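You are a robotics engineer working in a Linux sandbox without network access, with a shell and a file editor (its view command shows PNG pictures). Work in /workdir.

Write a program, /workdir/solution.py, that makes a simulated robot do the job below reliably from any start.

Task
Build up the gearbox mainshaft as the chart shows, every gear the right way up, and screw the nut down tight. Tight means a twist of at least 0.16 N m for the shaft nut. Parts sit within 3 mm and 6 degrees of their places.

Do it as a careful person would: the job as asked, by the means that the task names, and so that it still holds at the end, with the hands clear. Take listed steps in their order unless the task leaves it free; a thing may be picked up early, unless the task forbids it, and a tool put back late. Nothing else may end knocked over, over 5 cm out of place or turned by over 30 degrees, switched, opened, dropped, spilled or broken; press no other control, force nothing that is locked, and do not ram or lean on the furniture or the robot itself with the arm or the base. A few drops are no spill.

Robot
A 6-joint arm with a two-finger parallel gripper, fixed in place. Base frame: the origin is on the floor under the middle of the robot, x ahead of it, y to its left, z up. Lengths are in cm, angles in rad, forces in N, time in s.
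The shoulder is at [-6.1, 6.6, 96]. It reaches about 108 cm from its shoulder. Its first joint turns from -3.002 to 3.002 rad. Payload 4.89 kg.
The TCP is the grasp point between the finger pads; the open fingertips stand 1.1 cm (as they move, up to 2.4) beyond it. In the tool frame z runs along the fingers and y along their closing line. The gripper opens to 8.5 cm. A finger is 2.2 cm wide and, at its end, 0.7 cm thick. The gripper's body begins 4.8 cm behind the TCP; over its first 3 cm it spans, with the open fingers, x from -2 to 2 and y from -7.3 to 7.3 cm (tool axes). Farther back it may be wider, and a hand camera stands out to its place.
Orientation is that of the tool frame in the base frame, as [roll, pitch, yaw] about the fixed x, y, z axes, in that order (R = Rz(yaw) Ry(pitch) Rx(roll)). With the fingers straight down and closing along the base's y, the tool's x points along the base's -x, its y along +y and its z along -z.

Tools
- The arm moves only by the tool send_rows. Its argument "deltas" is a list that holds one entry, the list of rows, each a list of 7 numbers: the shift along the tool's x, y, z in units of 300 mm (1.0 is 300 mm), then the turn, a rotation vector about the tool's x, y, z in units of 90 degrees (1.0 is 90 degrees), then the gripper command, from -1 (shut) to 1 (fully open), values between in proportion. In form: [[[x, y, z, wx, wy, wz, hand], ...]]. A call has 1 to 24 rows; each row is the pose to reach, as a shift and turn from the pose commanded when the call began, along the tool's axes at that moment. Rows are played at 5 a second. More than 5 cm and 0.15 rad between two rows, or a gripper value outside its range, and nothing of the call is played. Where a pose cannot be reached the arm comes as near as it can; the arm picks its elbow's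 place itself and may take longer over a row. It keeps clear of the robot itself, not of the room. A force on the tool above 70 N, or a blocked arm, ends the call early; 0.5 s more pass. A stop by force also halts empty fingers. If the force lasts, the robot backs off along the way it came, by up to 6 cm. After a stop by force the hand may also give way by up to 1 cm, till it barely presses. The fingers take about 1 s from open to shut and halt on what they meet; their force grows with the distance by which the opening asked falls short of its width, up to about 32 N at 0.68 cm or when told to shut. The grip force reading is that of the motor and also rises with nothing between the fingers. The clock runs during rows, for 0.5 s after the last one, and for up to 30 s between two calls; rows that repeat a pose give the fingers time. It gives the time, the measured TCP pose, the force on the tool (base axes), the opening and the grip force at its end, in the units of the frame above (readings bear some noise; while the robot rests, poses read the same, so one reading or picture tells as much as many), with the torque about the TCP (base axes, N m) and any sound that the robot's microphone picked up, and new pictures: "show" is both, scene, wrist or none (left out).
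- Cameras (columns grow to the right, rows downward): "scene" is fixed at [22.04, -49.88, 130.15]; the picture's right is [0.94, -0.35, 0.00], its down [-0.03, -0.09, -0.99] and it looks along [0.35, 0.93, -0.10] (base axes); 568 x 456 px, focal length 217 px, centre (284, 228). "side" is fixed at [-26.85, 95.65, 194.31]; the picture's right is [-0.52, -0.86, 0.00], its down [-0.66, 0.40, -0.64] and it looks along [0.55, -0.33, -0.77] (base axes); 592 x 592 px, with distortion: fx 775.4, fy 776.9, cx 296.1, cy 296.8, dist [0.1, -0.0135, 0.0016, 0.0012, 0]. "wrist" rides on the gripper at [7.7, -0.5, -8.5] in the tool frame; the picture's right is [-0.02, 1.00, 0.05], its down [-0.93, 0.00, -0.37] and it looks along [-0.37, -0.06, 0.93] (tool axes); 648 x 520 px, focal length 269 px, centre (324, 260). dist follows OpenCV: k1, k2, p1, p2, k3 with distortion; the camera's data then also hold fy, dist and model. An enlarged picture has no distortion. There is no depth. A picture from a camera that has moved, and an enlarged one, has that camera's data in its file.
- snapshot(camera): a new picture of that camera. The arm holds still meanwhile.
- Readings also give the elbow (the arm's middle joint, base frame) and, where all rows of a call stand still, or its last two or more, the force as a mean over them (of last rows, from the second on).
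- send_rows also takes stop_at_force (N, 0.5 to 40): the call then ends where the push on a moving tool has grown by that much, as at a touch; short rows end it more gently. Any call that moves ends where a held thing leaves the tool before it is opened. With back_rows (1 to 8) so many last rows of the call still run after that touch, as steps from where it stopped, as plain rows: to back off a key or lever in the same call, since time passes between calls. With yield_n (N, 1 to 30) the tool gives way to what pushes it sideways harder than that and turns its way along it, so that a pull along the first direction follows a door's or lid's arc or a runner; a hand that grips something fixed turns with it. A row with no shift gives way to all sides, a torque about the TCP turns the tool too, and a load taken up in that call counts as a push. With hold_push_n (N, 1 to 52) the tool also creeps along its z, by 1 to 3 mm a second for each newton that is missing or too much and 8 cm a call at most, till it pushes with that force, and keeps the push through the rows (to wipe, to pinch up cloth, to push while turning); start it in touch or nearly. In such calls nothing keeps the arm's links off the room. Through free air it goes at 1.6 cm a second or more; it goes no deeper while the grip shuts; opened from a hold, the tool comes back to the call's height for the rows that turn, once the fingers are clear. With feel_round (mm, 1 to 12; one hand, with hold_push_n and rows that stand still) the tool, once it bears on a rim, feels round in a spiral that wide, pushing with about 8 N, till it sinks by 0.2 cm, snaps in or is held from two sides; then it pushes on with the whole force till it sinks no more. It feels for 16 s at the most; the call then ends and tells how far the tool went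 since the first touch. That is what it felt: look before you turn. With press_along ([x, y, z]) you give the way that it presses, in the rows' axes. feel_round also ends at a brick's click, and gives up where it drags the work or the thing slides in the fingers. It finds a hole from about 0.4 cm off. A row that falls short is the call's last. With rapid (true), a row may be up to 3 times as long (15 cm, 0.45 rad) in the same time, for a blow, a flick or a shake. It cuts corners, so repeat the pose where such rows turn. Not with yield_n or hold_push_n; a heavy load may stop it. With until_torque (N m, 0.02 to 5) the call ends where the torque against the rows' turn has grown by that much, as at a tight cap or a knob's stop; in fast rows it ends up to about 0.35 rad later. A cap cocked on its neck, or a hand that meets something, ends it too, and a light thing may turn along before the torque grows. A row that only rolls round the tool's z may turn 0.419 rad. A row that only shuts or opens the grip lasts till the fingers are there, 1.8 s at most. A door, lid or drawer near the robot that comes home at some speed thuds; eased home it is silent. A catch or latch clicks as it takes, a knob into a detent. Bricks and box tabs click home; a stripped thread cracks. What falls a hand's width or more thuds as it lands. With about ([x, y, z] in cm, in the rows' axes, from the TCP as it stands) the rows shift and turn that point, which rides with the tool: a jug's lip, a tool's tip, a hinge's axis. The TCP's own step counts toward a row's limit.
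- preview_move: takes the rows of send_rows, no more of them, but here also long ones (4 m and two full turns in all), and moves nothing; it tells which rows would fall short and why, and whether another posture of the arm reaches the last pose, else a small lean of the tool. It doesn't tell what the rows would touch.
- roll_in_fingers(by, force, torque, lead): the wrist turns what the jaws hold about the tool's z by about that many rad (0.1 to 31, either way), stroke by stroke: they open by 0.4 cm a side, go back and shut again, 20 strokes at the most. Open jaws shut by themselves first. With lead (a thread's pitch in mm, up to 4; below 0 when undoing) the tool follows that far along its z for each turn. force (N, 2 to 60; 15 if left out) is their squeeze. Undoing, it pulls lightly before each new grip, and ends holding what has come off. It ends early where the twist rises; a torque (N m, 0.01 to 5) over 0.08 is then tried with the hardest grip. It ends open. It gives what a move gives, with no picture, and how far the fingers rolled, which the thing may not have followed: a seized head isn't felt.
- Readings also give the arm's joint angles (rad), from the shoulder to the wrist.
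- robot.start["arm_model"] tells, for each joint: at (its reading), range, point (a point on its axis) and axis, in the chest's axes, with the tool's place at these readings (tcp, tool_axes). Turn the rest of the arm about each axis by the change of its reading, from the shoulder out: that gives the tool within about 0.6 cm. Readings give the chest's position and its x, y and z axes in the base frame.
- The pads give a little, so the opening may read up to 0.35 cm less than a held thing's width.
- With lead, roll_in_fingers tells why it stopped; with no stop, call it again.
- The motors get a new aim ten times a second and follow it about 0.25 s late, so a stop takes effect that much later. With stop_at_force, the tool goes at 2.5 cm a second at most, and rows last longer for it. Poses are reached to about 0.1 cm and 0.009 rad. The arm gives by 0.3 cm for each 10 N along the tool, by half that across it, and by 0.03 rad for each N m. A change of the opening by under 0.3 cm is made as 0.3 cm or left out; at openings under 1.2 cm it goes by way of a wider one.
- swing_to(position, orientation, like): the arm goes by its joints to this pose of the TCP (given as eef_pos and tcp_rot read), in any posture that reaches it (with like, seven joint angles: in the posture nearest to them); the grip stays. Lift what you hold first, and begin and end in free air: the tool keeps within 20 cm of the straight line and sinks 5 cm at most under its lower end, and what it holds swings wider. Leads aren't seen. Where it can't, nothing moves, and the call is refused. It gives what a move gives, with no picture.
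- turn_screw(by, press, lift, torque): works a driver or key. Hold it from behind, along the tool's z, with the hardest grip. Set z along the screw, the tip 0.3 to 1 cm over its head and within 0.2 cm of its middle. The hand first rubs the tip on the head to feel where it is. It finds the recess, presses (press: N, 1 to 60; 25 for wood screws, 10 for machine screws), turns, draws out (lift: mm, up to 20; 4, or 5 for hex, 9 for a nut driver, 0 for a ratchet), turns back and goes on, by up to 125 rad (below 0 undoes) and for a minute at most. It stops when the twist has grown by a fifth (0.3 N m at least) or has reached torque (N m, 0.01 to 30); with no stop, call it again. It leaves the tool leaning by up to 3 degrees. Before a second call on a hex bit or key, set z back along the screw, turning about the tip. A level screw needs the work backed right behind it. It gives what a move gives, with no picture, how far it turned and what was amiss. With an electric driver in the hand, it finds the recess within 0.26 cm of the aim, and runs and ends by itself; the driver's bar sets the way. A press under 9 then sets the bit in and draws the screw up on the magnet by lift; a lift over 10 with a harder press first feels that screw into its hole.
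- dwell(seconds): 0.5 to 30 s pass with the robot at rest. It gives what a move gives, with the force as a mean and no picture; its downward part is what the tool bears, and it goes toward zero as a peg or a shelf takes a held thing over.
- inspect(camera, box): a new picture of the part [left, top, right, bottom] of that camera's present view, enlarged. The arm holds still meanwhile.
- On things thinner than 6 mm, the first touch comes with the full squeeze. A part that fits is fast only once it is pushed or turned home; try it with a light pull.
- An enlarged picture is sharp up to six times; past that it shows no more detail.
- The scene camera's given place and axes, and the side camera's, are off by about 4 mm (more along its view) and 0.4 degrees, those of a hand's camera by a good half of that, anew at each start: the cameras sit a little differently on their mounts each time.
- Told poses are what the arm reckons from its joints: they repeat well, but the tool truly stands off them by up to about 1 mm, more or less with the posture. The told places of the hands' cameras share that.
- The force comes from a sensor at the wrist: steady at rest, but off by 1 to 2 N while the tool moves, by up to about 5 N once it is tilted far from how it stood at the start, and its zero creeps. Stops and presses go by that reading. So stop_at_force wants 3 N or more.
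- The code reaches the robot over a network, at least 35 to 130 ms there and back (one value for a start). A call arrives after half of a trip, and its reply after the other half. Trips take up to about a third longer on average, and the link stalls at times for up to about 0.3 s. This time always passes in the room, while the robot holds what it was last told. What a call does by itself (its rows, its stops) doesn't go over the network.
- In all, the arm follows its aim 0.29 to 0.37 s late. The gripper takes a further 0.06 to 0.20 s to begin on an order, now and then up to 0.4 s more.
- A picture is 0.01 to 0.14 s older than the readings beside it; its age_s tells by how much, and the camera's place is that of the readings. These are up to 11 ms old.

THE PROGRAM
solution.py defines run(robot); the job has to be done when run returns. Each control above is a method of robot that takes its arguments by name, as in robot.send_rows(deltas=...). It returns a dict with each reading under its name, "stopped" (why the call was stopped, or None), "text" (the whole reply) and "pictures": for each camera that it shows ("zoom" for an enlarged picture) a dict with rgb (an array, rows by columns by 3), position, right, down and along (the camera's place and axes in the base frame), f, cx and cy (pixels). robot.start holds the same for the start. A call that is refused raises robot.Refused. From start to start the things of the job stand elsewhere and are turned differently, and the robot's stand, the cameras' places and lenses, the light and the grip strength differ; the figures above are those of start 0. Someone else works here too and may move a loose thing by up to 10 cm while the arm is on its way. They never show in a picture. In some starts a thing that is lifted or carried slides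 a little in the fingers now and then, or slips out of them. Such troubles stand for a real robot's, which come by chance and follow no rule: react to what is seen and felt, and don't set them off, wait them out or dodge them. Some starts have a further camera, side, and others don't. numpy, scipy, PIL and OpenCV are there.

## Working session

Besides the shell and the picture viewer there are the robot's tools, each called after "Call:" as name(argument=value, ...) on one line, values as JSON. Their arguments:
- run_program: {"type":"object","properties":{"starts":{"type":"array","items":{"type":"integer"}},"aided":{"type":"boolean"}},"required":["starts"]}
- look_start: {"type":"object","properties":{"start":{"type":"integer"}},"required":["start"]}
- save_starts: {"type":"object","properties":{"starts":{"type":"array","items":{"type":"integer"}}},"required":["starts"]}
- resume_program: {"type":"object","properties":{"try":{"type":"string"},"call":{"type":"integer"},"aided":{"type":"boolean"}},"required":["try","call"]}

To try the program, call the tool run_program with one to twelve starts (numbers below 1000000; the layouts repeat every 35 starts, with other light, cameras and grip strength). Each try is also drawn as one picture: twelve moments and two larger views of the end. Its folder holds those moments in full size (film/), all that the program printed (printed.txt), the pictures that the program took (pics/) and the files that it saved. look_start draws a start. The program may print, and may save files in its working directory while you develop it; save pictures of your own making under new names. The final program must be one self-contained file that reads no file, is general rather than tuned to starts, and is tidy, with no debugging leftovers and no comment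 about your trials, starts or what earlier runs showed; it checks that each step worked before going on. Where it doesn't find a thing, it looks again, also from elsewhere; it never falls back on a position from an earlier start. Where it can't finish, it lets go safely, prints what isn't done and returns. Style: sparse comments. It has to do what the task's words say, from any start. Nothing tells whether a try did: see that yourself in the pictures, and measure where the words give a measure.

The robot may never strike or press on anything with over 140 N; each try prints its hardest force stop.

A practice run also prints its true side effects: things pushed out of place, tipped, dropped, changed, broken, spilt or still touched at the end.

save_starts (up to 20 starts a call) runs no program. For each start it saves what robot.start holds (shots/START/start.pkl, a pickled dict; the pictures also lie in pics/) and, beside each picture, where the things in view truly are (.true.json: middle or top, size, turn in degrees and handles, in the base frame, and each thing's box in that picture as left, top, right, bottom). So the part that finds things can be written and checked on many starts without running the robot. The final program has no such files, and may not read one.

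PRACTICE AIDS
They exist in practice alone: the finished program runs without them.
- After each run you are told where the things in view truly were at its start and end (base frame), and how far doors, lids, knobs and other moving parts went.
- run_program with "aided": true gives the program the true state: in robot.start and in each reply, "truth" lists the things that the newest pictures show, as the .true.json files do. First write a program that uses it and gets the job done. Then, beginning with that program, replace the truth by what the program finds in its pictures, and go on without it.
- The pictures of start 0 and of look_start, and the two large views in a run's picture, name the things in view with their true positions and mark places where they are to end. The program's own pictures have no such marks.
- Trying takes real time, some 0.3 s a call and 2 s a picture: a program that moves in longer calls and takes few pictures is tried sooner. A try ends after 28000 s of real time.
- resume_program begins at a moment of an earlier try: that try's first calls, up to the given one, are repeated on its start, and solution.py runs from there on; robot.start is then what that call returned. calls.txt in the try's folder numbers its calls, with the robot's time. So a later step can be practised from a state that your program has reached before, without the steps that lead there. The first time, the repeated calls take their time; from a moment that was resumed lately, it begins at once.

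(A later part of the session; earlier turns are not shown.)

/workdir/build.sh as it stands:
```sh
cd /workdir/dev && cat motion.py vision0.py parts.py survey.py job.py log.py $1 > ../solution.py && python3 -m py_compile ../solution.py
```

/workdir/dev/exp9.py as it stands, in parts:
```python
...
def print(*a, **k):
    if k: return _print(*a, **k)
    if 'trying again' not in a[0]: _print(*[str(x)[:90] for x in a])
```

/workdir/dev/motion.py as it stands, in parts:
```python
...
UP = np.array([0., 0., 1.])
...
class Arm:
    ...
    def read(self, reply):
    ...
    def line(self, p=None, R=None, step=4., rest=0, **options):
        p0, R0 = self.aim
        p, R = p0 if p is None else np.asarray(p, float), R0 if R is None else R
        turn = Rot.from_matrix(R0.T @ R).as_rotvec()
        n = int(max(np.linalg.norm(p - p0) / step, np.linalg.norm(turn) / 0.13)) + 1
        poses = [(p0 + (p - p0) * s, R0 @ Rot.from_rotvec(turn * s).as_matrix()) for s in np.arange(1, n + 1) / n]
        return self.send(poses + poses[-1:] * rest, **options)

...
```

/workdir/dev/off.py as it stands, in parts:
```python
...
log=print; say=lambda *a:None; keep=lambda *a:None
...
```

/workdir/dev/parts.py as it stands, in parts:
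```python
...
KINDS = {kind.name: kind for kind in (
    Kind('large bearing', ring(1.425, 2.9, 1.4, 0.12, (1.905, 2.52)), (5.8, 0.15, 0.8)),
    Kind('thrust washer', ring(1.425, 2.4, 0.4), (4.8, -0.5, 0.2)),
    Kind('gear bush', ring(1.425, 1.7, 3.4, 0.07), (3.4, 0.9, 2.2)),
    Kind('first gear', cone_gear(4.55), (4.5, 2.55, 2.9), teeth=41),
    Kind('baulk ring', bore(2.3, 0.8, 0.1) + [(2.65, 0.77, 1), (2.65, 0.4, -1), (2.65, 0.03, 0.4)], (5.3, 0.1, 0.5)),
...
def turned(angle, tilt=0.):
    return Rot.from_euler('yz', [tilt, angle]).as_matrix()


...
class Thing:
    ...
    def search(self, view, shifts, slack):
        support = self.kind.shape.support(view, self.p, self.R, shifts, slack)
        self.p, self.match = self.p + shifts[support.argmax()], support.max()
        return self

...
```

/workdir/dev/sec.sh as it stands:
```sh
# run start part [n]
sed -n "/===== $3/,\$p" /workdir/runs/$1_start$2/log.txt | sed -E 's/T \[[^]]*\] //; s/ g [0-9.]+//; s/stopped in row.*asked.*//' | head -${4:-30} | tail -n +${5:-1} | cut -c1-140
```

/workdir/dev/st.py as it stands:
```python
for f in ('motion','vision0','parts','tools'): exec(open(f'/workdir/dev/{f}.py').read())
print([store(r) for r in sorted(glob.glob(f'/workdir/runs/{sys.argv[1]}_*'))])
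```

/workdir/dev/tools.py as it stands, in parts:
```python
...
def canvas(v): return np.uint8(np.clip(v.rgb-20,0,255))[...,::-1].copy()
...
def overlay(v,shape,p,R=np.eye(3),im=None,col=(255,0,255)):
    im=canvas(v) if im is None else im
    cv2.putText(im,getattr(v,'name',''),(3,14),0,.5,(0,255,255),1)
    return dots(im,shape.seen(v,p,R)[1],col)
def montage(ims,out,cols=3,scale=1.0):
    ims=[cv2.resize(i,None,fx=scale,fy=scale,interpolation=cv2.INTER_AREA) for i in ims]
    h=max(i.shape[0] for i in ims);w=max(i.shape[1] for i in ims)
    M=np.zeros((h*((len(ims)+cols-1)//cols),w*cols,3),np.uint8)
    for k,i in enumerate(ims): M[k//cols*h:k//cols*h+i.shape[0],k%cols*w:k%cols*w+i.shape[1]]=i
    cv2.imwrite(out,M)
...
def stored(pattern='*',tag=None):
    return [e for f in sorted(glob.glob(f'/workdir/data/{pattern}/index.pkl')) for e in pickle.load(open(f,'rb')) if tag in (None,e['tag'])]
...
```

```bash
cd /workdir && sh dev/sec.sh 020 72 'small bearing' 52 34; grep -h SEATED runs/020_start*/log.txt | sed -E 's/.* m //' | sort -n | head -40 | tr '\n' ' '; grep -n -E "^ *[0-9]+.*(110[0-9]|111[0-2])\.[0-9]" runs/020_start72/calls.txt | head -20; cat dev/t_seat.py; cat dev/off.py
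```

```text
1104.8   SEATED [-0.   -0.03 -0.02] m 0.37 
1107.2   SEATED [ 0.04 -0.02 -0.04] m 0.43 
1107.2 ===== small bearing 21.0
1109.4   SEATED [ 0.01 -0.03 -0.04] m 0.44 
1111.7   SEATED [ 0.04 -0.03 -0.04] m 0.44 
1118.4 size_up [ 62.64  50.8  100.47] small bearing [ 62.72  53.01 103.14] tilt 62 m 0.05 e -1.33
1128.4 size_up [62.64 50.8  97.87] small bearing [61.52 50.85 96.65] tilt 6 m 0.17 e -0.76
1138.5 size_up [62.64 50.8  94.47] small bearing [62.68 50.76 94.59] tilt 1 m 0.75 e 1.69
1138.5 note small bearing [62.68 50.76 94.59] tilt 1 m 0.75 e 1.69
1138.5 ===== narrow spacer 22.2
1138.5   grasp lean 0 low 0.15 turn 0 free 2.15 world 0 roll 0 direct
1145.9   look [-0.03 -0.03  0.  ] m 0.87 
1149.7    down [-0.05 -0.03 -0.  ] | F [-0.5 -0.4  0.8] w 3.99
1151.5    shut | F [-0.5 -0.4  0.9] w 2.81
1153.0    lifted | F [-0.2 -0.5 -0.5] w 2.81
1157.2   in hand [ 0.05  0.03 -0.01] tilt -0.1 m 0.87  
1165.3    STOP z 22.30 off [-0.01 -0.01] | F [-0.7  0.1  1.2] w 2.81 
1171.5   SEATED [ 0.03 -0.07  0.16] m 0.83 
1171.5 ===== fifth gear 23.2
0.11  0.13  0.16  0.20  0.21  0.25  0.34  0.34  0.37  0.43  0.44  0.44  0.70  0.71  0.72  0.73  0.74  0.74  0.74  0.75  0.75  0.77  0.77  0.77  0.78  0.78  0.78  0.78  0.79  0.79  0.79  0.80  0.80  0.80  0.80  0.80  0.80  0.80  0.81  0.81  604:604 1101.7 s send_rows
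605:605 1103.5 s send_rows
606:606 1104.8 s send_rows
607:607 1105.0 s inspect
608:608 1107.2 s send_rows
609:609 1107.2 s inspect
610:610 1109.4 s send_rows
611:611 1109.5 s inspect
612:612 1111.7 s send_rows
613:613 1111.8 s inspect
for f in ('motion','vision0','parts','tools'): exec(open(f'/workdir/dev/{f}.py').read())
from multiprocessing import Pool
cv2.setNumThreads(1)
E=stored('01[27]*','seat')
SH={}
for e in E:
    if e['run'] not in SH: SH[e['run']]=np.array(eval(re.search(r'measure_shaft True (\[.*?\])',open('/workdir/data/%s/log.txt'%e['run']).read())[1]))
def seated(view,kind,place):
    things = [Thing(kind, place + rise * UP, turned(angle)).fit(view, [0.1, 0.1, 0.2, 0, 0, kind.shape.hexagon], (0.2, 0.12, 0.08, 0.05, 0.04))
                  for rise in (0, 0.3, 0.6, 0.9) for angle in np.radians([0, 15, 30, 45] if kind.shape.hexagon else [0])]
    seen = max(things, key=lambda thing: thing.match)
    return seen.match*(1 if np.linalg.norm(seen.p - place) < 0.24 else -1)
def work(e):
    S=SH[e['run']]; v=EV(e); v.shaft=S; n,place=e['data'][:2]
    k=min((i for i,c in enumerate(CHART) if c[0]==n),key=lambda i:abs(CHART[i][1]-(place-S)[2]))
    return k,seated(v,KINDS[n],place),seated(v,KINDS[CHART[k+1][0]],S+CHART[k+1][1]*UP) if k<18 else 0
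if __name__=='__main__':
    R=Pool(2).map(work,E)
    for k in range(19):
        pos=sorted(r[1] for r in R if r[0]==k); neg=sorted(r[2] for r in R if r[0]==k-1)
        print('%-14s'%CHART[k][0],len(pos),'pos',np.array(pos[:3]),'neg',np.array(neg[-3:]))
for f in ('motion','vision0','parts','survey','job','tools'): exec(open(f'/workdir/dev/{f}.py').read())
log=print; say=lambda *a:None; keep=lambda *a:None
def _t(t): return t and '%s%s %s tilt %.0f m %.2f e %.2f' % (t.kind.name, '^' * t.kind.inverted, t.p, np.degrees(np.arccos(min(1, t.R[2, 2]))), t.match, t.evidence)
class Fake:
    def __init__(s,k): s.start=pickle.load(open(f'/workdir/shots/{k%35}/start.pkl','rb'))
def rebuild(run,k,fitted=0):
    L=open(f'/workdir/runs/{run}_start{k}/log.txt').read()
    m=re.search(r'measure_shaft True (\[.*?\]) (\[.*?\]) (\[.*?\])',L); S,way,mount=(np.array(eval(m[k])) for k in (1,2,3))
    m=re.search(r'find_chart \[(.*?)\].*angle (.*)',L); foot=np.array(m[1].split(),float); away=turned(np.radians(float(m[2])))@way
    job=Job(Fake(k)); b=job.bench; job.arm.room=Room(0)
    job.arm.travel=lambda *a,**k:True; job.arm.line=lambda *a,**k:True; b.snapshot=lambda:None; z=b.zoom; b.zoom=lambda *a:None
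    g=globals(); old=g['fit_shaft'],g['find_chart']; g['fit_shaft']=lambda *a:(1,S,mount); g['find_chart']=lambda *a:(foot,away)
    b.measure_shaft(S,way); g['fit_shaft'],g['find_chart']=old
    for n,s in CHART[:fitted]: b.add_to_stack(KINDS[n],s)
    job.chart=lambda p:np.array([away,np.cross(UP,away),UP])@(p-foot)
    return job
```

```bash
cd /workdir && python3 -c "
import cv2,numpy as np,glob
ims=[cv2.imread(glob.glob('runs/020_start72/pics/%d_*.png'%k)[0]) for k in (607,609)]
cv2.imwrite('/tmp/m.png',np.hstack(ims)); print(ims[0].shape)"; cat dev/tools.py | cut -c1-220; grep -n -B1 -A1 " 860.2 s" runs/020_start64/calls.txt
```

```text
import pickle, glob, json, sys, time, re
np.set_printoptions(suppress=True,precision=2,linewidth=200)
def pic(path):
    path=path.replace('.png','').replace('.json','')
    c=json.load(open(path+'.json')); c['rgb']=cv2.imread(path+'.png')[...,::-1].copy(); return c
def V(path,mount=np.zeros(6)):
    v=View(pic(path),mount); v.name=path.split('/')[-1][:-4]; return v
def canvas(v): return np.uint8(np.clip(v.rgb-20,0,255))[...,::-1].copy()
def dots(im,px,col=(255,0,255),r=1):
    for u in px:
        if np.all(np.abs(u)<3000): cv2.circle(im,(int((u[0]-.5)*16),int((u[1]-.5)*16)),int(r*16),col,-1,cv2.LINE_AA,4)
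    return im
def overlay(v,shape,p,R=np.eye(3),im=None,col=(255,0,255)):
    im=canvas(v) if im is None else im
    cv2.putText(im,getattr(v,'name',''),(3,14),0,.5,(0,255,255),1)
    return dots(im,shape.seen(v,p,R)[1],col)
def montage(ims,out,cols=3,scale=1.0):
    ims=[cv2.resize(i,None,fx=scale,fy=scale,interpolation=cv2.INTER_AREA) for i in ims]
    h=max(i.shape[0] for i in ims);w=max(i.shape[1] for i in ims)
    M=np.zeros((h*((len(ims)+cols-1)//cols),w*cols,3),np.uint8)
    for k,i in enumerate(ims): M[k//cols*h:k//cols*h+i.shape[0],k%cols*w:k%cols*w+i.shape[1]]=i
    cv2.imwrite(out,M)
def truth(s):
    T={}
    for c in ('side','wrist','scene'):
        for t in (lambda j: j['things'] if isinstance(j,dict) else j)(json.load(open(f'/workdir/shots/{s%35}/pics/000_{c}.true.json'))): T[(t['name'],tuple(t['centre']))]=t
    return list(T.values())
def profile_step(shape,cases,reach):
    """cases: (view,p,R). per-vertex (dr,dz,strength) and per-limb dr"""
    D={}
    for v,p,R in cases:
        pts,px,n,w,idx=shape.seen(v,p,R,144)
        if not len(pts): continue
        W=p+pts@R.T; sc=v.scale(W)
        o,st=v.nearest_edges(px,n,np.maximum(reach*sc,1.5))
        rad=pts*[1,1,0]; rad/=np.linalg.norm(rad,axis=1,keepdims=True)
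        gr=((v.project(W+.01*rad@R.T)-px)*n).sum(1)/.01; gz=((v.project(W+.01*R[:,2])-px)*n).sum(1)/.01
        for k in set(idx): D.setdefault(k,[]).append(np.c_[gr,gz,o,st][idx==k])
    out={}
    for k,rows in D.items():
        M=np.vstack(rows); J=M[:,:2] if k>=0 else M[:,:1]; x=np.zeros(J.shape[1])
        for _ in range(8):
            r=M[:,2]-J@x; w=M[:,3]/(1+r**2/2)**2
            x=np.linalg.solve((J.T*w)@J+100*np.eye(len(x)),(J.T*w)@M[:,2])
        out[k]=(x,w.mean(),len(M))
    return out
def kept(run):
    """entries of keep.pkl joined with their pictures"""
    import os
    if not os.path.exists(run+'/keep.pkl'): return []
    cams=[(f,json.load(open(f))) for f in sorted(glob.glob(run+'/pics/*_zoom.json'),key=lambda f:int(f.split('/')[-1].split('_')[0]))]
    out=[]; k=0
    with open(run+'/keep.pkl','rb') as f:
        while True:
            try: tag,cam,mount,p,R,w,clock,data=pickle.load(f)
            except EOFError: break
            j=next((j for j in range(k,len(cams)) if np.allclose(cams[j][1]['position'],cam['position'],atol=.011) and abs(cams[j][1]['cx']-cam['cx'])<.6 and abs(cams[j][1]['cy']-cam['cy'])<.6),None)
            if j is None: continue
            k=j+1; out.append(dict(tag=tag,cam=cam,mount=mount,p=p,R=R,w=w,clock=clock,data=data,file=cams[j][0][:-5]+'.png',run=run.split('/')[-1]))
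    return out
def store(run):
    import shutil,os
    E=kept(run); d='/workdir/data/'+run.split('/')[-1]; os.makedirs(d,exist_ok=True)
    for e in E: e['file']=shutil.copy(e['file'],d)
    pickle.dump(E,open(d+'/index.pkl','wb')); shutil.copy(run+'/log.txt',d); return len(E)
def stored(pattern='*',tag=None):
    return [e for f in sorted(glob.glob(f'/workdir/data/{pattern}/index.pkl')) for e in pickle.load(open(f,'rb')) if tag in (None,e['tag'])]
def EV(e):
    v=View(dict(e['cam'],rgb=cv2.imread(e['file'])[...,::-1].copy()),e['mount']); v.name='%s %.0f'%(e['run'],e['clock']); return v
448-448 857.4 s send_rows
449:449 860.2 s send_rows
450-450 860.3 s inspectTraceback (most recent call last):
  File "<string>", line 3, in <module>
    ims=[cv2.imread(glob.glob('runs/020_start72/pics/%d_*.png'%k)[0]) for k in (607,609)]
                    ~~~~~~~~~~~~~~~~~~~~~~~~~~~~~~~~~~~~~~~~~~~~~^^^
IndexError: list index out of range
```

```bash
cd /workdir && python3 dev/st.py 020; cat > /tmp/a.py <<'E'
for f in ('motion','vision0','parts','tools'): exec(open(f'/workdir/dev/{f}.py').read())
E=[e for e in stored('020_start72','seat') if 1100<e['clock']<1109]
ims=[]
for e in E:
    v=EV(e); ims+= [canvas(v), overlay(v,KINDS[e['data'][0]].shape,e['data'][1])]
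montage(ims,'/tmp/m.png',2,0.8); print(len(E))
E
python3 /tmp/a.py
```

```text
[57, 56, 136, 59, 63, 73, 67, 95]
2
```

View /tmp/m.png

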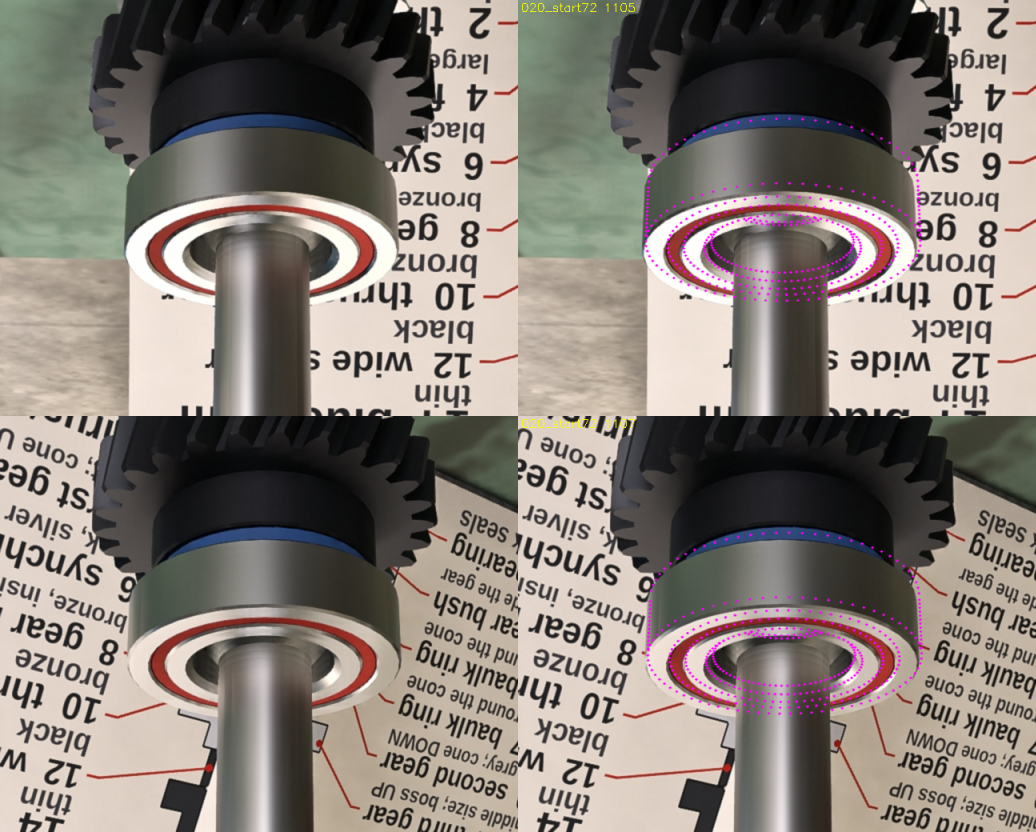

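```bash
cd /workdir && grep measure_shaft runs/020_start64/log.txt; cat > dev/exp10.py <<'E'

def run(robot):
    arm = Arm(robot); arm.opening = 3.7; S = np.array(SH); p0, R0 = arm.p, arm.R; f0 = arm.force
    def show(t): print(t, 'dz %.2f' % (arm.p - p0)[2], 'F', (arm.force - f0).round(1), 'T', arm.reply['wrist_torque'], arm.width)
    def tw(a, dz): return S + turned(a) @ (p0 - S) - dz * UP, turned(a) @ R0
    show('start')
    for dz in (0.2, 0.4, 0.6, 0.8, 0.3, 0, -0.2, -0.5):
        arm.line(p0 - dz * UP, step=0.1, rest=3); show('press %.1f' % dz)
    arm.line(p0 - 0.2 * UP, step=0.1, rest=3); show('again')
    for dz in (0.2, 0.35, 0.5):
        for a in (0.15, -0.15, 0):
            arm.line(*tw(a, dz), rest=2); show('twist %.2f %.2f' % (a, dz))
E
S=$(grep measure_shaft runs/020_start64/log.txt | sed -E 's/.*True (\[[^]]*\]).*/\1/'); echo "SH = $S" >> dev/exp10.py; sh build.sh exp10.py
```

```text
  39.8 measure_shaft True [28.644, 62.916, 74.221] [0.5336, 0.8457, 0.0] [-0.0341, -0.22269, 0.07561, 0.00038, 0.00394, -0.00219]
```

Call:
resume_program(try="020_start64", call=449, aided=true)

```text
start 64: the program crashed; ended at 860 s after 0 calls; force stops 0; side effects: ms bearing small is still touched; picture: runs/021_start64/film.png
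truly, at the start (base frame, cm): large bearing middle [48.3, 46.2, 75.0], turned 42.0 degrees; thrust washer middle [-7.9, 73.3, 75.7], turned -25.0 degrees; gear bush middle [1.2, 66.3, 76.0], turned -92.0 degrees; first gear middle [51.5, 70.5, 76.0], turned -40.0 degrees; baulk ring middle [38.6, 48.9, 74.7], turned -65.0 degrees; synchro hub middle [68.5, 43.7, 75.2], turned 155.0 degrees; baulk ring middle [29.8, 74.1, 74.7], turned 128.0 degrees; gear bush middle [13.1, 71.6, 76.0], turned -60.0 degrees; second gear middle [41.1, 60.2, 76.0], turned -103.0 degrees; thrust washer middle [-4.5, 79.8, 75.7], turned -36.0 degrees; third gear middle [57.5, 55.5, 75.4], turned -10.0 degrees; wide spacer middle [32.1, 40.8, 75.1], turned -128.0 degrees; fourth gear middle [6.8, 62.5, 75.4], turned -89.0 degrees; blue shim middle [0.1, 86.1, 75.7], turned -32.0 degrees; small bearing middle [-9.3, 89.5, 74.9], turned 159.0 degrees; narrow spacer middle [38.3, 38.3, 74.8], turned -26.0 degrees
truly, at the end (base frame, cm): large bearing middle [28.7, 62.9, 79.4], turned 45.0 degrees; thrust washer middle [28.7, 62.9, 88.7], turned -22.0 degrees; gear bush middle [28.7, 62.9, 86.8], turned -166.0 degrees; first gear middle [28.7, 63.0, 82.2], turned -54.0 degrees; baulk ring middle [28.7, 63.0, 85.5], turned -39.0 degrees; synchro hub middle [28.7, 63.0, 84.5], turned 178.0 degrees; baulk ring middle [28.7, 63.0, 83.5], turned -8.0 degrees; gear bush middle [28.7, 63.0, 82.2], turned 2.0 degrees; second gear middle [28.7, 62.9, 86.8], turned -169.0 degrees; thrust washer middle [28.6, 62.9, 80.3], turned -44.0 degrees; third gear middle [28.7, 63.0, 90.0], turned 11.0 degrees; wide spacer middle [28.7, 62.9, 91.9], turned -111.0 degrees; fourth gear middle [28.7,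 62.9, 93.8], turned -107.0 degrees; blue shim middle [28.7, 62.9, 95.1], turned -56.0 degrees; small bearing middle [28.7, 62.9, 96.3], turned 126.0 degrees; narrow spacer middle [38.3, 38.3, 74.8], turned -26.0 degrees
Traceback (most recent call last):
  File "solution.py", line 1572, in run
    arm = Arm(robot); arm.opening = 3.7; S = np.array(SH); p0, R0 = arm.p, arm.R; f0 = arm.force
  File "solution.py", line 1554, in g
    r = f(*a, **k)
  File "solution.py", line 149, in __init__
    camera = robot.start['pictures']['wrist']
             ~~~~~~~~~~~~~~~~~~~~~~~^^^^^^^^^
KeyError: 'wrist'
```

```bash
cd /workdir && sed -i "s/^    arm = Arm(robot);/    robot.start['pictures'] = robot.snapshot(camera='wrist')['pictures']; arm = Arm(robot);/" dev/exp10.py && sh build.sh exp10.py
```

```text
(no output)
```

Call:
resume_program(try="020_start64", call=449, aided=true)

```text
start 64: the program ran to its end; ended at 893 s after 19 calls; force stops 0; side effects: ms bearing small is still touched; picture: runs/022_start64/film.png
truly, at the start (base frame, cm): large bearing middle [48.3, 46.2, 75.0], turned 42.0 degrees; thrust washer middle [-7.9, 73.3, 75.7], turned -25.0 degrees; gear bush middle [1.2, 66.3, 76.0], turned -92.0 degrees; first gear middle [51.5, 70.5, 76.0], turned -40.0 degrees; baulk ring middle [38.6, 48.9, 74.7], turned -65.0 degrees; synchro hub middle [68.5, 43.7, 75.2], turned 155.0 degrees; baulk ring middle [29.8, 74.1, 74.7], turned 128.0 degrees; gear bush middle [13.1, 71.6, 76.0], turned -60.0 degrees; second gear middle [41.1, 60.2, 76.0], turned -103.0 degrees; thrust washer middle [-4.5, 79.8, 75.7], turned -36.0 degrees; third gear middle [57.5, 55.5, 75.4], turned -10.0 degrees; wide spacer middle [32.1, 40.8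, 75.1], turned -128.0 degrees; fourth gear middle [6.8, 62.5, 75.4], turned -89.0 degrees; blue shim middle [0.1, 86.1, 75.7], turned -32.0 degrees; small bearing middle [-9.3, 89.5, 74.9], turned 159.0 degrees; narrow spacer middle [38.3, 38.3, 74.8], turned -26.0 degrees
truly, at the end (base frame, cm): large bearing middle [28.7, 62.9, 79.4], turned 45.0 degrees; first gear middle [28.7, 63.0, 82.2], turned -54.0 degrees; synchro hub middle [28.7, 63.0, 84.5], turned 178.0 degrees; second gear middle [28.7, 62.9, 86.8], turned -169.0 degrees; third gear middle [28.7, 63.0, 90.0], turned 11.0 degrees; wide spacer middle [28.7, 62.9, 91.9], turned -111.0 degrees; fourth gear middle [28.7, 62.9, 93.8], turned -107.0 degrees; blue shim middle [28.7, 62.9, 95.1], turned -69.0 degrees; small bearing middle [28.6, 62.9, 95.9], turned 127.0 degrees; narrow spacer middle [38.3, 38.3, 74.8], turned -26.0 degrees; fifth gear middle [15.7, 58.6, 75.4], turned 109.0 degrees; lock washer middle [56.6, 42.5, 75.7], turned -32.0 degrees; shaft nut middle [44.5, 37.9, 75.0], turned -137.0 degrees; chart middle [32.8, 97.6, 87.6], turned -23.0 degrees
start dz 0.00 F [0. 0. 0.] T [0.22, 0.08, 0.13] 4.63
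press 0.2 dz 0.00 F [-0.   0.2  4.4] T [0.15, 0.09, 0.1] 4.63
press 0.4 dz -0.10 F [-0.2  0.1  6.4] T [0.19, 0.02, 0.08] 4.63
press 0.6 dz -0.20 F [-0.2  0.2  8. ] T [0.2, 0.08, 0.1] 4.63
press 0.8 dz -0.21 F [-0.3  0.2 12. ] T [0.24, 0.02, 0.09] 4.63
press 0.3 dz -0.21 F [-0.2  0.4  2.7] T [0.22, -0.02, 0.1] 4.63
press 0.0 dz -0.20 F [-0.7 -0.8 -5.4] T [0.14, 0.05, 0.07] 4.63
press -0.2 dz 0.20 F [-0.5 -0.4 -2.7] T [0.17, 0.0, 0.08] 4.63
press -0.5 dz 0.47 F [-0.3  0.  -1.1] T [0.21, 0.07, 0.13] 4.63
again dz 0.03 F [-0.4 -0.   3.6] T [0.17, 0.06, 0.09] 4.63
twist 0.15 0.20 dz -0.18 F [-0.5  0.2 -0.9] T [0.15, 0.02, 0.06] 4.63
twist -0.15 0.20 dz -0.22 F [-0.2  0.1 -0.8] T [0.13, 0.03, 0.06] 4.63
twist 0.00 0.20 dz -0.19 F [-0.3  2.4 -0.7] T [0.21, 0.04, 0.1] 4.63
twist 0.15 0.35 dz -0.35 F [-0.2  0.2 -0.1] T [0.18, 0.02, 0.08] 4.63
twist -0.15 0.35 dz -0.32 F [0.3 0.3 0.7] T [0.15, 0.03, 0.1] 4.63
twist 0.00 0.35 dz -0.33 F [-1.1  0.4 -0.5] T [0.14, -0.05, -0.12] 4.63
twist 0.15 0.50 dz -0.32 F [-0.   0.1  2.5] T [0.2, -0.01, 0.05] 4.63
twist -0.15 0.50 dz -0.39 F [-0.3  0.5  3. ] T [0.17, 0.11, 0.13] 4.63
twist 0.00 0.50 dz -0.40 F [-0.4  0.9  2.5] T [0.22, 0.04, -0.08] 4.63
```

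```bash
cd /workdir && sed -n '26,200p' runs/020_start69/log.txt | sed '/===== thrust/,$d' | cut -c1-220
```

```text
 102.3 note blue shim [28.69 95.09 74.98] tilt 1 m 0.80 e 1.38
 102.3 note blue shim [28.69 95.09 74.97] tilt 1 m 0.81 e 1.39
 109.8 note thrust washer [20.53 88.84 74.95] tilt 1 m 0.76 e 1.25
 109.8 note blue shim [28.65 95.06 74.97] tilt 0 m 0.80 e 1.37
 115.5 note second gear [50.6  52.8  73.79] tilt 0 m 0.89 e 2.82
 119.1 note first gear [42.52 74.25 73.78] tilt 0 m 0.91 e 3.02
 122.6 note fourth gear [64.16 57.34 73.79] tilt 0 m 0.67 e 1.70
 130.2 size_up [50.6  52.8  73.79] second gear [50.61 52.81 73.74] tilt 0 m 0.77 e 2.21
 130.2 note second gear [50.61 52.81 73.79] tilt 0 m 0.00 e 0.00
 140.3 size_up [42.52 74.25 73.79] first gear [42.56 74.29 73.66] tilt 0 m 0.90 e 2.95
 140.3 note first gear [42.56 74.29 73.79] tilt 0 m 0.00 e 0.00
 149.2 size_up [64.16 57.34 73.79] fourth gear [64.13 57.36 73.79] tilt 1 m 0.51 e 0.86
 149.2 note fourth gear [64.13 57.36 73.79] tilt 0 m 0.00 e 0.00
 161.9 size_up [41.85 75.57 73.79] wide spacer [42.81 74.16 76.99] tilt 59 m 0.32 e -0.12
 170.9 size_up [43.19 48.08 73.79] wide spacer [43.09 49.32 77.5 ] tilt 96 m 0.18 e -0.50
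 180.3 size_up [50.47 52.52 73.79] wide spacer [50.53 53.17 77.01] tilt 61 m 0.30 e -0.14
 186.0 note second gear [50.61 52.81 73.79] tilt 0 m 0.88 e 2.79
 189.6 note first gear [42.53 74.24 73.79] tilt 0 m 0.91 e 3.04
 197.0 size_up [50.61 52.81 73.79] second gear [50.62 52.84 73.71] tilt 0 m 0.77 e 2.20
 197.0 note second gear [50.62 52.84 73.79] tilt 0 m 0.00 e 0.00
 206.8 size_up [42.53 74.24 73.79] first gear [42.52 74.24 73.77] tilt 0 m 0.87 e 2.81
 206.8 note first gear [42.52 74.24 73.79] tilt 0 m 0.00 e 0.00
 214.9 note second gear [50.62 52.81 73.79] tilt 0 m 0.86 e 2.65
 222.8 size_up [50.62 52.81 73.79] second gear [50.59 52.81 73.78] tilt 0 m 0.74 e 2.02
 222.8 note second gear [50.59 52.81 73.79] tilt 0 m 0.00 e 0.00
 235.7 size_up [25.88 56.06 73.79] wide spacer [26.24 56.26 74.8 ] tilt 26 m 0.23 e -0.40
 245.0 size_up [26.64 65.67 73.79] wide spacer [27.33 66.   75.16] tilt 54 m 0.17 e -0.54
 253.4 size_up [41.29 59.9  73.79] wide spacer [38.8  59.71 75.52] tilt 87 m 0.17 e -0.47
 258.7 note first gear [42.52 74.22 73.78] tilt 0 m 0.89 e 2.90
 266.6 size_up [42.52 74.22 73.79] first gear [42.51 74.27 73.79] tilt 0 m 0.89 e 2.89
 266.6 note first gear [42.51 74.27 73.79] tilt 0 m 0.00 e 0.00
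 297.3 size_up [43.1  73.48 73.79] wide spacer [42.79 74.12 77.18] tilt 59 m 0.32 e -0.10
 302.3 note second gear [50.57 52.76 73.79] tilt 0 m 0.82 e 2.45
 302.3 note lock washer [62.55 31.64 75.  ] tilt 0 m 0.86 e 1.55
 310.7 size_up [50.57 52.76 73.79] second gear [50.63 52.83 73.74] tilt 0 m 0.79 e 2.27
 310.7 note second gear [50.63 52.83 73.79] tilt 0 m 0.00 e 0.00
 319.5 size_up [62.55 31.64 73.79] lock washer [62.56 31.67 74.96] tilt 1 m 0.82 e 1.43
 319.5 note lock washer [62.56 31.67 74.96] tilt 1 m 0.82 e 1.43
 331.7 size_up [60.87 45.54 73.79] wide spacer [59.81 44.03 75.23] tilt 84 m 0.20 e -0.45
 340.7 size_up [60.32 29.41 73.79] wide spacer [59.62 30.48 75.33] tilt 98 m 0.27 e -0.23
 347.2 note first gear [42.53 74.26 73.78] tilt 0 m 0.94 e 3.20
 347.2 note thrust washer [14.96 85.42 74.97] tilt 0 m 0.74 e 1.18
 347.2 note thrust washer [20.51 88.88 74.96] tilt 0 m 0.78 e 1.32
 347.2 note thrust washer [14.96 85.42 74.97] tilt 0 m 0.74 e 1.19
 351.7 note blue shim [28.63 95.1  74.98] tilt 0 m 0.79 e 1.33
 359.1 size_up [42.53 74.26 73.79] first gear [42.54 74.27 73.71] tilt 0 m 0.91 e 3.00
 359.1 note first gear [42.54 74.27 73.79] tilt 0 m 0.00 e 0.00
 368.8 size_up [20.51 88.88 73.79] thrust washer [20.54 88.84 74.98] tilt 1 m 0.71 e 1.09
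 368.8 note thrust washer [20.54 88.84 74.98] tilt 1 m 0.71 e 1.09
 377.9 size_up [14.96 85.42 73.79] thrust washer [14.99 85.41 74.95] tilt 1 m 0.72 e 1.13
 377.9 note thrust washer [14.99 85.41 74.95] tilt 1 m 0.72 e 1.13
 387.1 size_up [28.63 95.1  73.79] blue shim [28.64 95.02 75.02] tilt 0 m 0.79 e 1.34
 387.1 note blue shim [28.64 95.02 75.02] tilt 0 m 0.79 e 1.34
 398.9 size_up [34.63 86.56 73.79] wide spacer [35.04 86.65 74.8 ] tilt 27 m 0.28 e -0.22
 408.4 size_up [26.01 77.51 73.79] wide spacer [24.13 78.53 77.1 ] tilt 98 m 0.11 e -0.66
 417.4 size_up [47.27 85.24 73.79] wide spacer [46.3  86.24 77.03] tilt 71 m 0.24 e -0.30
 423.4 note lock washer [62.59 31.65 74.99] tilt 1 m 0.82 e 1.44
 432.0 note lock washer [62.59 31.65 74.99] tilt 1 m 0.82 e 1.44
 444.2 size_up [48.06 18.81 73.79] wide spacer [45.8  19.99 76.07] tilt 64 m 0.18 e -0.44
 453.5 size_up [51.16 27.13 73.79] wide spacer [52.55 28.16 75.08] tilt 55 m 0.28 e -0.23
 460.1 note thrust washer [14.94 85.46 74.96] tilt 0 m 0.80 e 1.37
 463.7 note thrust washer [14.98 85.39 74.96] tilt 1 m 0.80 e 0.95
 463.7 note thrust washer [20.56 88.86 74.95] tilt 1 m 0.75 e 1.21
 463.7 note thrust washer [14.98 85.39 74.96] tilt 1 m 0.80 e 0.95
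 463.7 note thrust washer [20.56 88.85 74.96] tilt 1 m 0.75 e 1.22
 473.3 note thrust washer [14.98 85.39 74.96] tilt 1 m 0.80 e 0.95
 482.6 size_up [20.56 88.85 73.79] thrust washer [20.45 86.6  77.23] tilt 71 m 0.12 e -0.75
 482.6 note thrust washer [20.56 88.85 74.96] tilt 1 m 0.75 e 1.22
 499.5 note first gear [42.51 74.23 73.78] tilt 0 m 0.88 e 2.89
 503.4 note blue shim [28.65 95.06 74.97] tilt 0 m 0.77 e 1.28
 510.1 size_up [42.51 74.23 73.79] first gear [42.53 74.27 73.73] tilt 0 m 0.86 e 2.75
 510.1 note first gear [42.53 74.27 73.79] tilt 0 m 0.00 e 0.00
 520.0 note blue shim [28.65 95.06 74.97] tilt 0 m 0.77 e 1.28
 528.9 note wide spacer [80.37 59.67 73.79] tilt 0 m 0.81 e 1.57
 528.9 note second gear [50.61 52.75 73.79] tilt 0 m 0.84 e 2.56
 537.6 size_up [80.37 59.67 73.79] wide spacer [80.31 59.64 73.79] tilt 0 m 0.74 e 1.31
 537.6 note wide spacer [80.31 59.64 73.79] tilt 0 m 0.00 e 0.00
 547.0 size_up [50.61 52.75 73.79] second gear [50.62 52.8  73.75] tilt 0 m 0.76 e 2.15
 547.0 note second gear [50.62 52.8  73.79] tilt 0 m 0.00 e 0.00
 547.0 find_rails [[[-6.8, -34.2], [0.8, -34.2]], [[-14.6, 36.8], [8.6, 36.8]]]
 547.0 ===== large bearing 4.4
 547.0   grasp lean 44 low 0.15 turn 14 free 1.53 world 44 roll 0 direct
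 554.3   look [-0.04 -0.12  0.05] m 0.85 
 558.2    down [0.11 0.05 0.03] | F [-0.1  0.4  0.8] T [-0.09, 0.01, -0.11] w 7.04 g 0.0
 560.1    shut | F [ 0.  -0.   0.8] T [-0.11, 0.0, -0.09] w 5.8 g 33.4
 561.6    lifted | F [-0.4  0.3 -1.2] T [-0.06, -0.04, -0.17] w 5.8 g 33.8
 566.2   in hand [-0.03  0.03  0.  ] tilt -0.5 m 0.84  
 575.8    sank z 15.30 off [0.09 0.02] | F [-0.6  0.  -0.9] T [-0.07, -0.04, -0.11] w 5.8 g 33.6
 575.8   in hand [-0.03 -0.03 -0.01] tilt -0.1 m 0.83  
 578.7     probe +0.33 at +0.213 [-5.44  0.04 -0.45]
 580.4     probe -0.34 at -0.257 [ 2.15 -0.09  0.02]
 580.4   felt -0.022 play 0.235 of 0.225
 583.8    sank z 14.77 off [ 0.05 -0.01] | F [-0.4  0.1 -0.9] T [-0.07, -0.04, -0.14] w 5.8 g 33.3
 586.7    STOP z 14.16 off [0.08 0.01] | F [-0.2  0.  -1.2] T [-0.04, -0.01, -0.09] w 5.8 g 33.6 stopped in row 7: the force on the tool changed by as much as was asked; the commanded pose now lies on the row's line, as 
 586.7   in hand [ 0.   -0.03  0.05] tilt 0.1 m 0.82  
 589.3      pressed z 14.10 off [0.09 0.  ] dF [-0.49 -0.38  0.16] | F [-0.4 -0.5 -0.8] T [-0.06, 0.0, -0.08] w 5.8 g 33.9
 592.6    sank z 13.23 off [0.07 0.01] | F [-0.2  0.1 -0.9] T [-0.06, -0.02, -0.1] w 5.8 g 33.9
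 598.6    STOP z 4.52 off [0.11 0.02] | F [-0.8 -0.3  1.1] T [-0.05, -0.08, -0.12] w 5.8 g 33.8 stopped in row 15: the force on the tool changed by as much as was asked; the commanded pose now lies on the row's line, as 
 603.7   SEATED [0.02 0.02 0.04] m 0.81 
```

View /workdir/runs/020_start69/film.png

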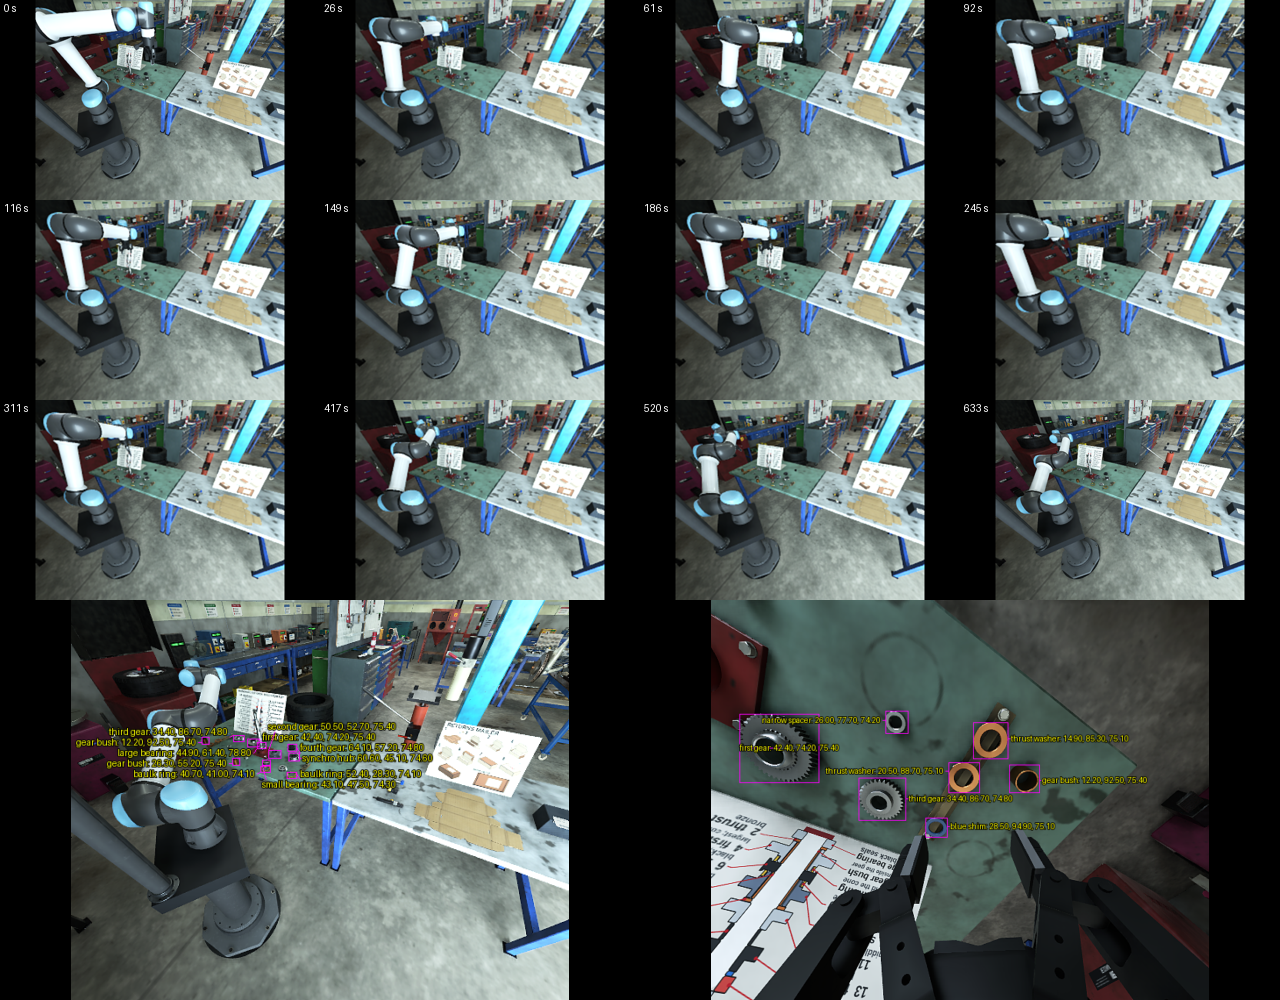

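```bash
cd /workdir && cat > /tmp/a.py <<'E'
import glob,re,numpy as np
np.set_printoptions(suppress=True,precision=0,linewidth=200)
seen={}
for f in sorted(glob.glob('/workdir/runs/0*_start*/log.txt')+glob.glob('/workdir/data/0*_start*/log.txt')):
    L=open(f).read(); s=int(re.search(r'start(\d+)',f)[1])
    m=re.search(r'measure_shaft True (\[.*?\]) (\[.*?\]) (\[.*?\])',L)
    if not m or 'find_rails' not in L: continue
    try: S,way=(np.array(eval(m[k])) for k in (1,2))
    except: continue
    P=np.array([np.array(x.split(),float) for x in re.findall(r'note [a-z ^]*\[(.*?)\]',L[:L.index('find_rails')])])
    if not len(P): continue
    d=(P-S)@way; o=(P-S)@np.cross([0,0,1],way)
    t=float(re.search(r'([\d.]+) find_rails',L)[1]); ch=re.search(r'rel (\[.*?\]) angle (.*)',L)
    seen[s]='%3d t %4.0f depth %4.0f %4.0f (at off %4.0f) off %4.0f %4.0f (at depth %3.0f %3.0f) chart %s %s'%(s,t,d.min(),d.max(),o[d.argmax()],o.min(),o.max(),d[o.argmin()],d[o.argmax()],ch[1],ch[2])
for s in sorted(seen): print(seen[s])
E
python3 /tmp/a.py
```

```text
  0 t   88 depth  -17   19 (at off  -20) off  -42   44 (at depth  -2 -14) chart [20.83  9.02] 7
  1 t   88 depth  -15   16 (at off   13) off  -41   45 (at depth  -4   4) chart [22.11 17.56] -1
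  2 t   84 depth  -14   20 (at off  -19) off  -34   50 (at depth  -2  -5) chart [16.81 16.62] 2
  3 t  105 depth  -16   14 (at off  -21) off  -43   36 (at depth -15  -3) chart [20.47  4.88] 14
  4 t   91 depth  -14   20 (at off  -19) off  -45   45 (at depth  -9 -12) chart [19.74 11.2 ] 2
  5 t   90 depth  -16   20 (at off  -13) off  -40   46 (at depth -15   0) chart [16.72 23.46] -1
  6 t   87 depth  -14   16 (at off   31) off  -41   50 (at depth -11  -3) chart [24.5   8.11] 3
  7 t  141 depth  -16   21 (at off  -21) off  -46   41 (at depth -16  13) chart [19.47 16.87] -9
  9 t   84 depth  -16   12 (at off  -23) off  -38   37 (at depth   4   5) chart [16.55  7.18] -1
 10 t  123 depth  -16   14 (at off  -31) off  -34   48 (at depth  -2  -2) chart [15.55 19.45] 2
 11 t 1984 depth  -18   13 (at off   -4) off  -39   48 (at depth  -9   1) chart [22.66  5.9 ] 5
 12 t   99 depth  -16   16 (at off   17) off  -35   46 (at depth  -2  -5) chart [23.69 15.75] -3
 13 t   95 depth  -16   18 (at off  -14) off  -38   48 (at depth -12  -2) chart [16.46 14.11] -3
 14 t   96 depth  -16   22 (at off  -17) off  -35   41 (at depth  -2  17) chart [24.14 11.7 ] 8
 15 t  133 depth  -16   11 (at off  -15) off  -39   47 (at depth  -6 -10) chart [25.02  4.46] 0
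 16 t  114 depth  -15   22 (at off  -21) off  -34   46 (at depth  -4  10) chart [21.15 16.98] -5
 17 t   90 depth  -17   20 (at off  -16) off  -34   48 (at depth  -2  -6) chart [18.15 19.87] 3
 18 t  135 depth  -18   28 (at off  -17) off  -42   37 (at depth  -6 -11) chart [16.73 18.42] 4
 19 t  104 depth  -15   16 (at off  -25) off  -37   37 (at depth -14   5) chart [17.59 19.72] -3
 21 t   96 depth  -16   19 (at off  -19) off  -48   46 (at depth  -3   4) chart [17.35 22.83] 2
 22 t  104 depth  -17   20 (at off  -19) off  -47   46 (at depth  -2  -1) chart [14.58 16.09] 5
 23 t   90 depth  -15   18 (at off  -11) off  -34   45 (at depth  -3  -1) chart [18.55 17.52] -5
 24 t  107 depth  -18   21 (at off  -19) off  -40   49 (at depth -16   7) chart [18.18 14.  ] 10
 25 t   95 depth  -15   15 (at off   -3) off  -44   43 (at depth -13   0) chart [16.64 23.09] 5
 26 t  240 depth  -17   18 (at off  -19) off  -35   48 (at depth  -2 -11) chart [19.88 10.33] -2
 27 t   91 depth  -17   27 (at off  -15) off  -42   47 (at depth -13 -12) chart [16.93 11.26] 4
 33 t   91 depth  -16   18 (at off  -24) off  -35   45 (at depth  -5  -3) chart [20.83  6.87] 6
 43 t  118 depth  -15   14 (at off   21) off  -46   46 (at depth   0 -12) chart [25.32  7.84] 5
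 63 t  113 depth  -19   14 (at off  -15) off  -35   48 (at depth  -4 -14) chart [18.54 20.28] -9
 64 t  125 depth  -17   19 (at off  -15) off  -44   46 (at depth   5   2) chart [22.18 13.59] 9
 65 t  121 depth  -15   18 (at off  -16) off  -34   46 (at depth  -3 -13) chart [19.92 18.28] -2
 66 t  125 depth  -16   12 (at off   38) off  -35   46 (at depth   6  -4) chart [18.41 15.91] 0
 67 t  107 depth  -16   12 (at off   31) off  -41   44 (at depth  -9  -0) chart [24.8  13.04] -9
 69 t  547 depth  -19   28 (at off  -22) off  -34   44 (at depth  -3  -9) chart [17.21 19.55] 6
 72 t  117 depth  -14   20 (at off  -19) off  -35   50 (at depth  -2  -5) chart [16.91 16.79] 1
```

```bash
cd /workdir && sh dev/sec.sh 020 72 'large bearing' 16; sed -n '/===== thrust washer 14/,/===== third/p' runs/020_start72/log.txt | grep -v probe | sed -E 's/T \[[^]]*\] //; s/ g [0-9.]+//; s/stopped in row.*asked.*//' | cut -c1-150
```

```text
 116.9 ===== large bearing 4.4
 116.9   grasp lean 44 low 0.15 turn 14 free 1.56 world 44 roll 0 direct
 126.4   look [0.01 0.04 0.05] m 0.88 
 130.2    down [0.01 0.02 1.05] | F [-1.9 -0.4  0. ] w 7.03 
 131.2 SETBACK the hand met something
 131.2 ===== large bearing 4.4
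 133.8 note large bearing [93.52 39.   73.45] tilt 0 m 0.74 e 2.06
 140.4 size_up [93.52 39.   73.47] large bearing [93.51 39.   73.46] tilt 1 m 0.64 e 1.54
 140.4 note large bearing [93.51 39.   73.47] tilt 0 m 0.00 e 0.00
 140.4   grasp lean 44 low 0.15 turn 14 free 1.57 world 44 roll 0 direct
 145.6   look [-0.03 -0.01  0.03] m 0.87 
 149.3    down [-0.01  0.02 -0.05] | F [-1.2 -0.9 -0.2] w 7.03
 151.2    shut | F [-1.3 -0.8 -0.1] w 5.81
 152.6    lifted | F [-1.9 -0.7 -2.9] w 5.81
 158.0   in hand [ 0.03 -0.    0.09] tilt -0.2 m 0.83  
 167.5    sank z 15.24 off [-0.01  0.01] | F [-1.6 -0.2 -2.4] w 5.81
 671.9 ===== thrust washer 14.2
 671.9   grasp lean 0 low 0.03 turn 77 free 1.72 world 0 roll 0 staging
 676.3   look [-0.03 -0.    0.01] m 0.86 
 680.1    down [-0.07  0.01  0.18] | F [-1.4 -0.8  3.8] w 6.04
 682.0    shut | F [-0.6  0.1  8.8] w 3.88
 682.0    LOST | F [-0.6  0.1  8.8] w 3.88
 682.0 SETBACK it is not in the fingers
 682.0 ===== thrust washer 14.2
 686.1    lost at [40.83 75.52 74.03] now 
 690.7 note thrust washer [41.08 75.82 73.44] tilt 1 m 0.86 e 1.54
 697.2 size_up [41.08 75.82 73.47] thrust washer [41.08 75.81 73.42] tilt 1 m 0.81 e 1.41
 697.2 note thrust washer [41.08 75.81 73.47] tilt 0 m 0.00 e 0.00
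 697.2   grasp lean 0 low 0.03 turn 98 free 1.60 world 0 roll 0 staging
 704.6   look [-0.02 -0.02 -0.01] m 0.86 
 708.3    down [0.06 0.03 0.15] | F [-1.3 -0.1  4.3] w 6.04
 710.6    shut | F [-0.8 -0.8  9.8] w 3.84
 710.6    LOST | F [-0.8 -0.8  9.8] w 3.84
 710.6 SETBACK it is not in the fingers
 710.6 ===== thrust washer 14.2
 715.3    lost at [41.03 75.83 73.99] now 
 718.2 note thrust washer [41.4  76.08 73.44] tilt 1 m 0.82 e 1.44
 725.1 size_up [41.4  76.08 73.47] thrust washer [41.4  76.06 73.44] tilt 1 m 0.78 e 1.32
 725.1 note thrust washer [41.4  76.06 73.47] tilt 0 m 0.00 e 0.00
 725.1   grasp lean 0 low 0.03 turn 126 free 0.87 world 0 roll 0 staging
 734.4   look [ 0.02 -0.03 -0.  ] m 0.86 
 738.2    down [ 0.02 -0.03  0.95] | F [-0.8 -1.4  2.9] w 6.0 
 739.3 SETBACK the hand met something
 739.3 ===== thrust washer 14.2
 742.9 note thrust washer [41.44 76.08 73.44] tilt 1 m 0.82 e 1.45
 749.5 size_up [41.44 76.08 73.47] thrust washer [41.42 76.07 73.43] tilt 1 m 0.79 e 1.35
 749.5 note thrust washer [41.42 76.07 73.47] tilt 0 m 0.00 e 0.00
 749.5   grasp lean 0 low 0.03 turn 49 free 0.64 world 0 roll 0 staging
 749.5   SHOVE thrust washer [41.42 76.07 73.47] tilt 0 m 0.00 e 0.00 way [-0.5  -0.87  0.  ] tool [ 0.64  0.33 -0.7 ]
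 764.1      hooked [-0.11 -0.01 -0.03] | F [-1.3 -0.3 -0.2] w 0.0
 767.4      shoved [-2.57 -4.37 -0.04] | F [-1.3  0.9  0.9] w 0.0
 768.8 ===== thrust washer 14.2
 772.6 note thrust washer [39.48 72.4  73.45] tilt 1 m 0.85 e 1.51
 779.0 size_up [39.48 72.4  73.47] thrust washer [39.49 72.42 73.43] tilt 1 m 0.79 e 1.35
 779.0 note thrust washer [39.49 72.42 73.47] tilt 0 m 0.00 e 0.00
 779.0   grasp lean 0 low 0.03 turn 77 free 1.67 world 0 roll 0 staging
 783.6   look [-0.02 -0.03  0.  ] m 0.87 
 787.4    down [-0.03 -0.1  -0.05] | F [-0.6 -0.2  1. ] w 6.04
 789.2    shut | F [ 0.  -0.   2.5] w 4.79
 790.7    lifted | F [0.1 0.1 0.2] w 4.79
 790.7 ===== thrust washer 14.2
 790.7   grasp lean 42 low -0.50 turn 28 free 0.72 world 42 roll 0 direct
 790.7   lay down at [34.78 76.83 74.64] False
 795.9   in hand [ 0.06  0.02 -0.04] tilt 0.1 m 0.92  
 802.4    STOP z 0.03 off [-0.12  0.04] | F [-0.8  0.1  0.8] w 4.79 
 813.2 size_up [34.78 76.83 74.64] thrust washer [34.67 76.79 74.63] tilt 1 m 0.76 e 1.25
 813.2 note thrust washer [34.67 76.79 74.63] tilt 1 m 0.76 e 1.25
 813.2   grasp lean 42 low -0.50 turn 27 free 0.72 world 41 roll -0 direct
 819.0   look [0.05 0.05 0.06] m 0.82 
 822.8    down [-0.07  0.03 -0.07] | F [-1.   0.  -0.5] w 6.04
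 824.6    shut | F [-1.1 -0.1 -0.5] w 4.75
 826.7    lifted | F [-1.2 -0.2 -1.6] w 4.75
 826.7   in hand [0.02 0.01 0.07] tilt -0.8 m 0.82  
 832.8   in hand [-0.02  0.02  0.02] tilt -0.7 m 0.76  
 841.6    sank z 15.27 off [-0.02  0.02] | F [-1.4 -0.6 -0.5] w 4.75
 841.6   in hand [ 0.09 -0.02  0.01] tilt -1.0 m 0.75  
 846.8   felt 0.078 play 0.255 of 0.225
 849.9    sank z 14.67 off [-0.03  0.04] | F [-1.  -1.2 -0.9] w 4.75
 852.8    STOP z 14.29 off [-0.07  0.06] | F [-1.6  0.6  0. ] w 4.75 
 857.8   SEATED [-0.02 -0.02  0.04] m 0.87 
 857.8 ===== third gear 14.6
```

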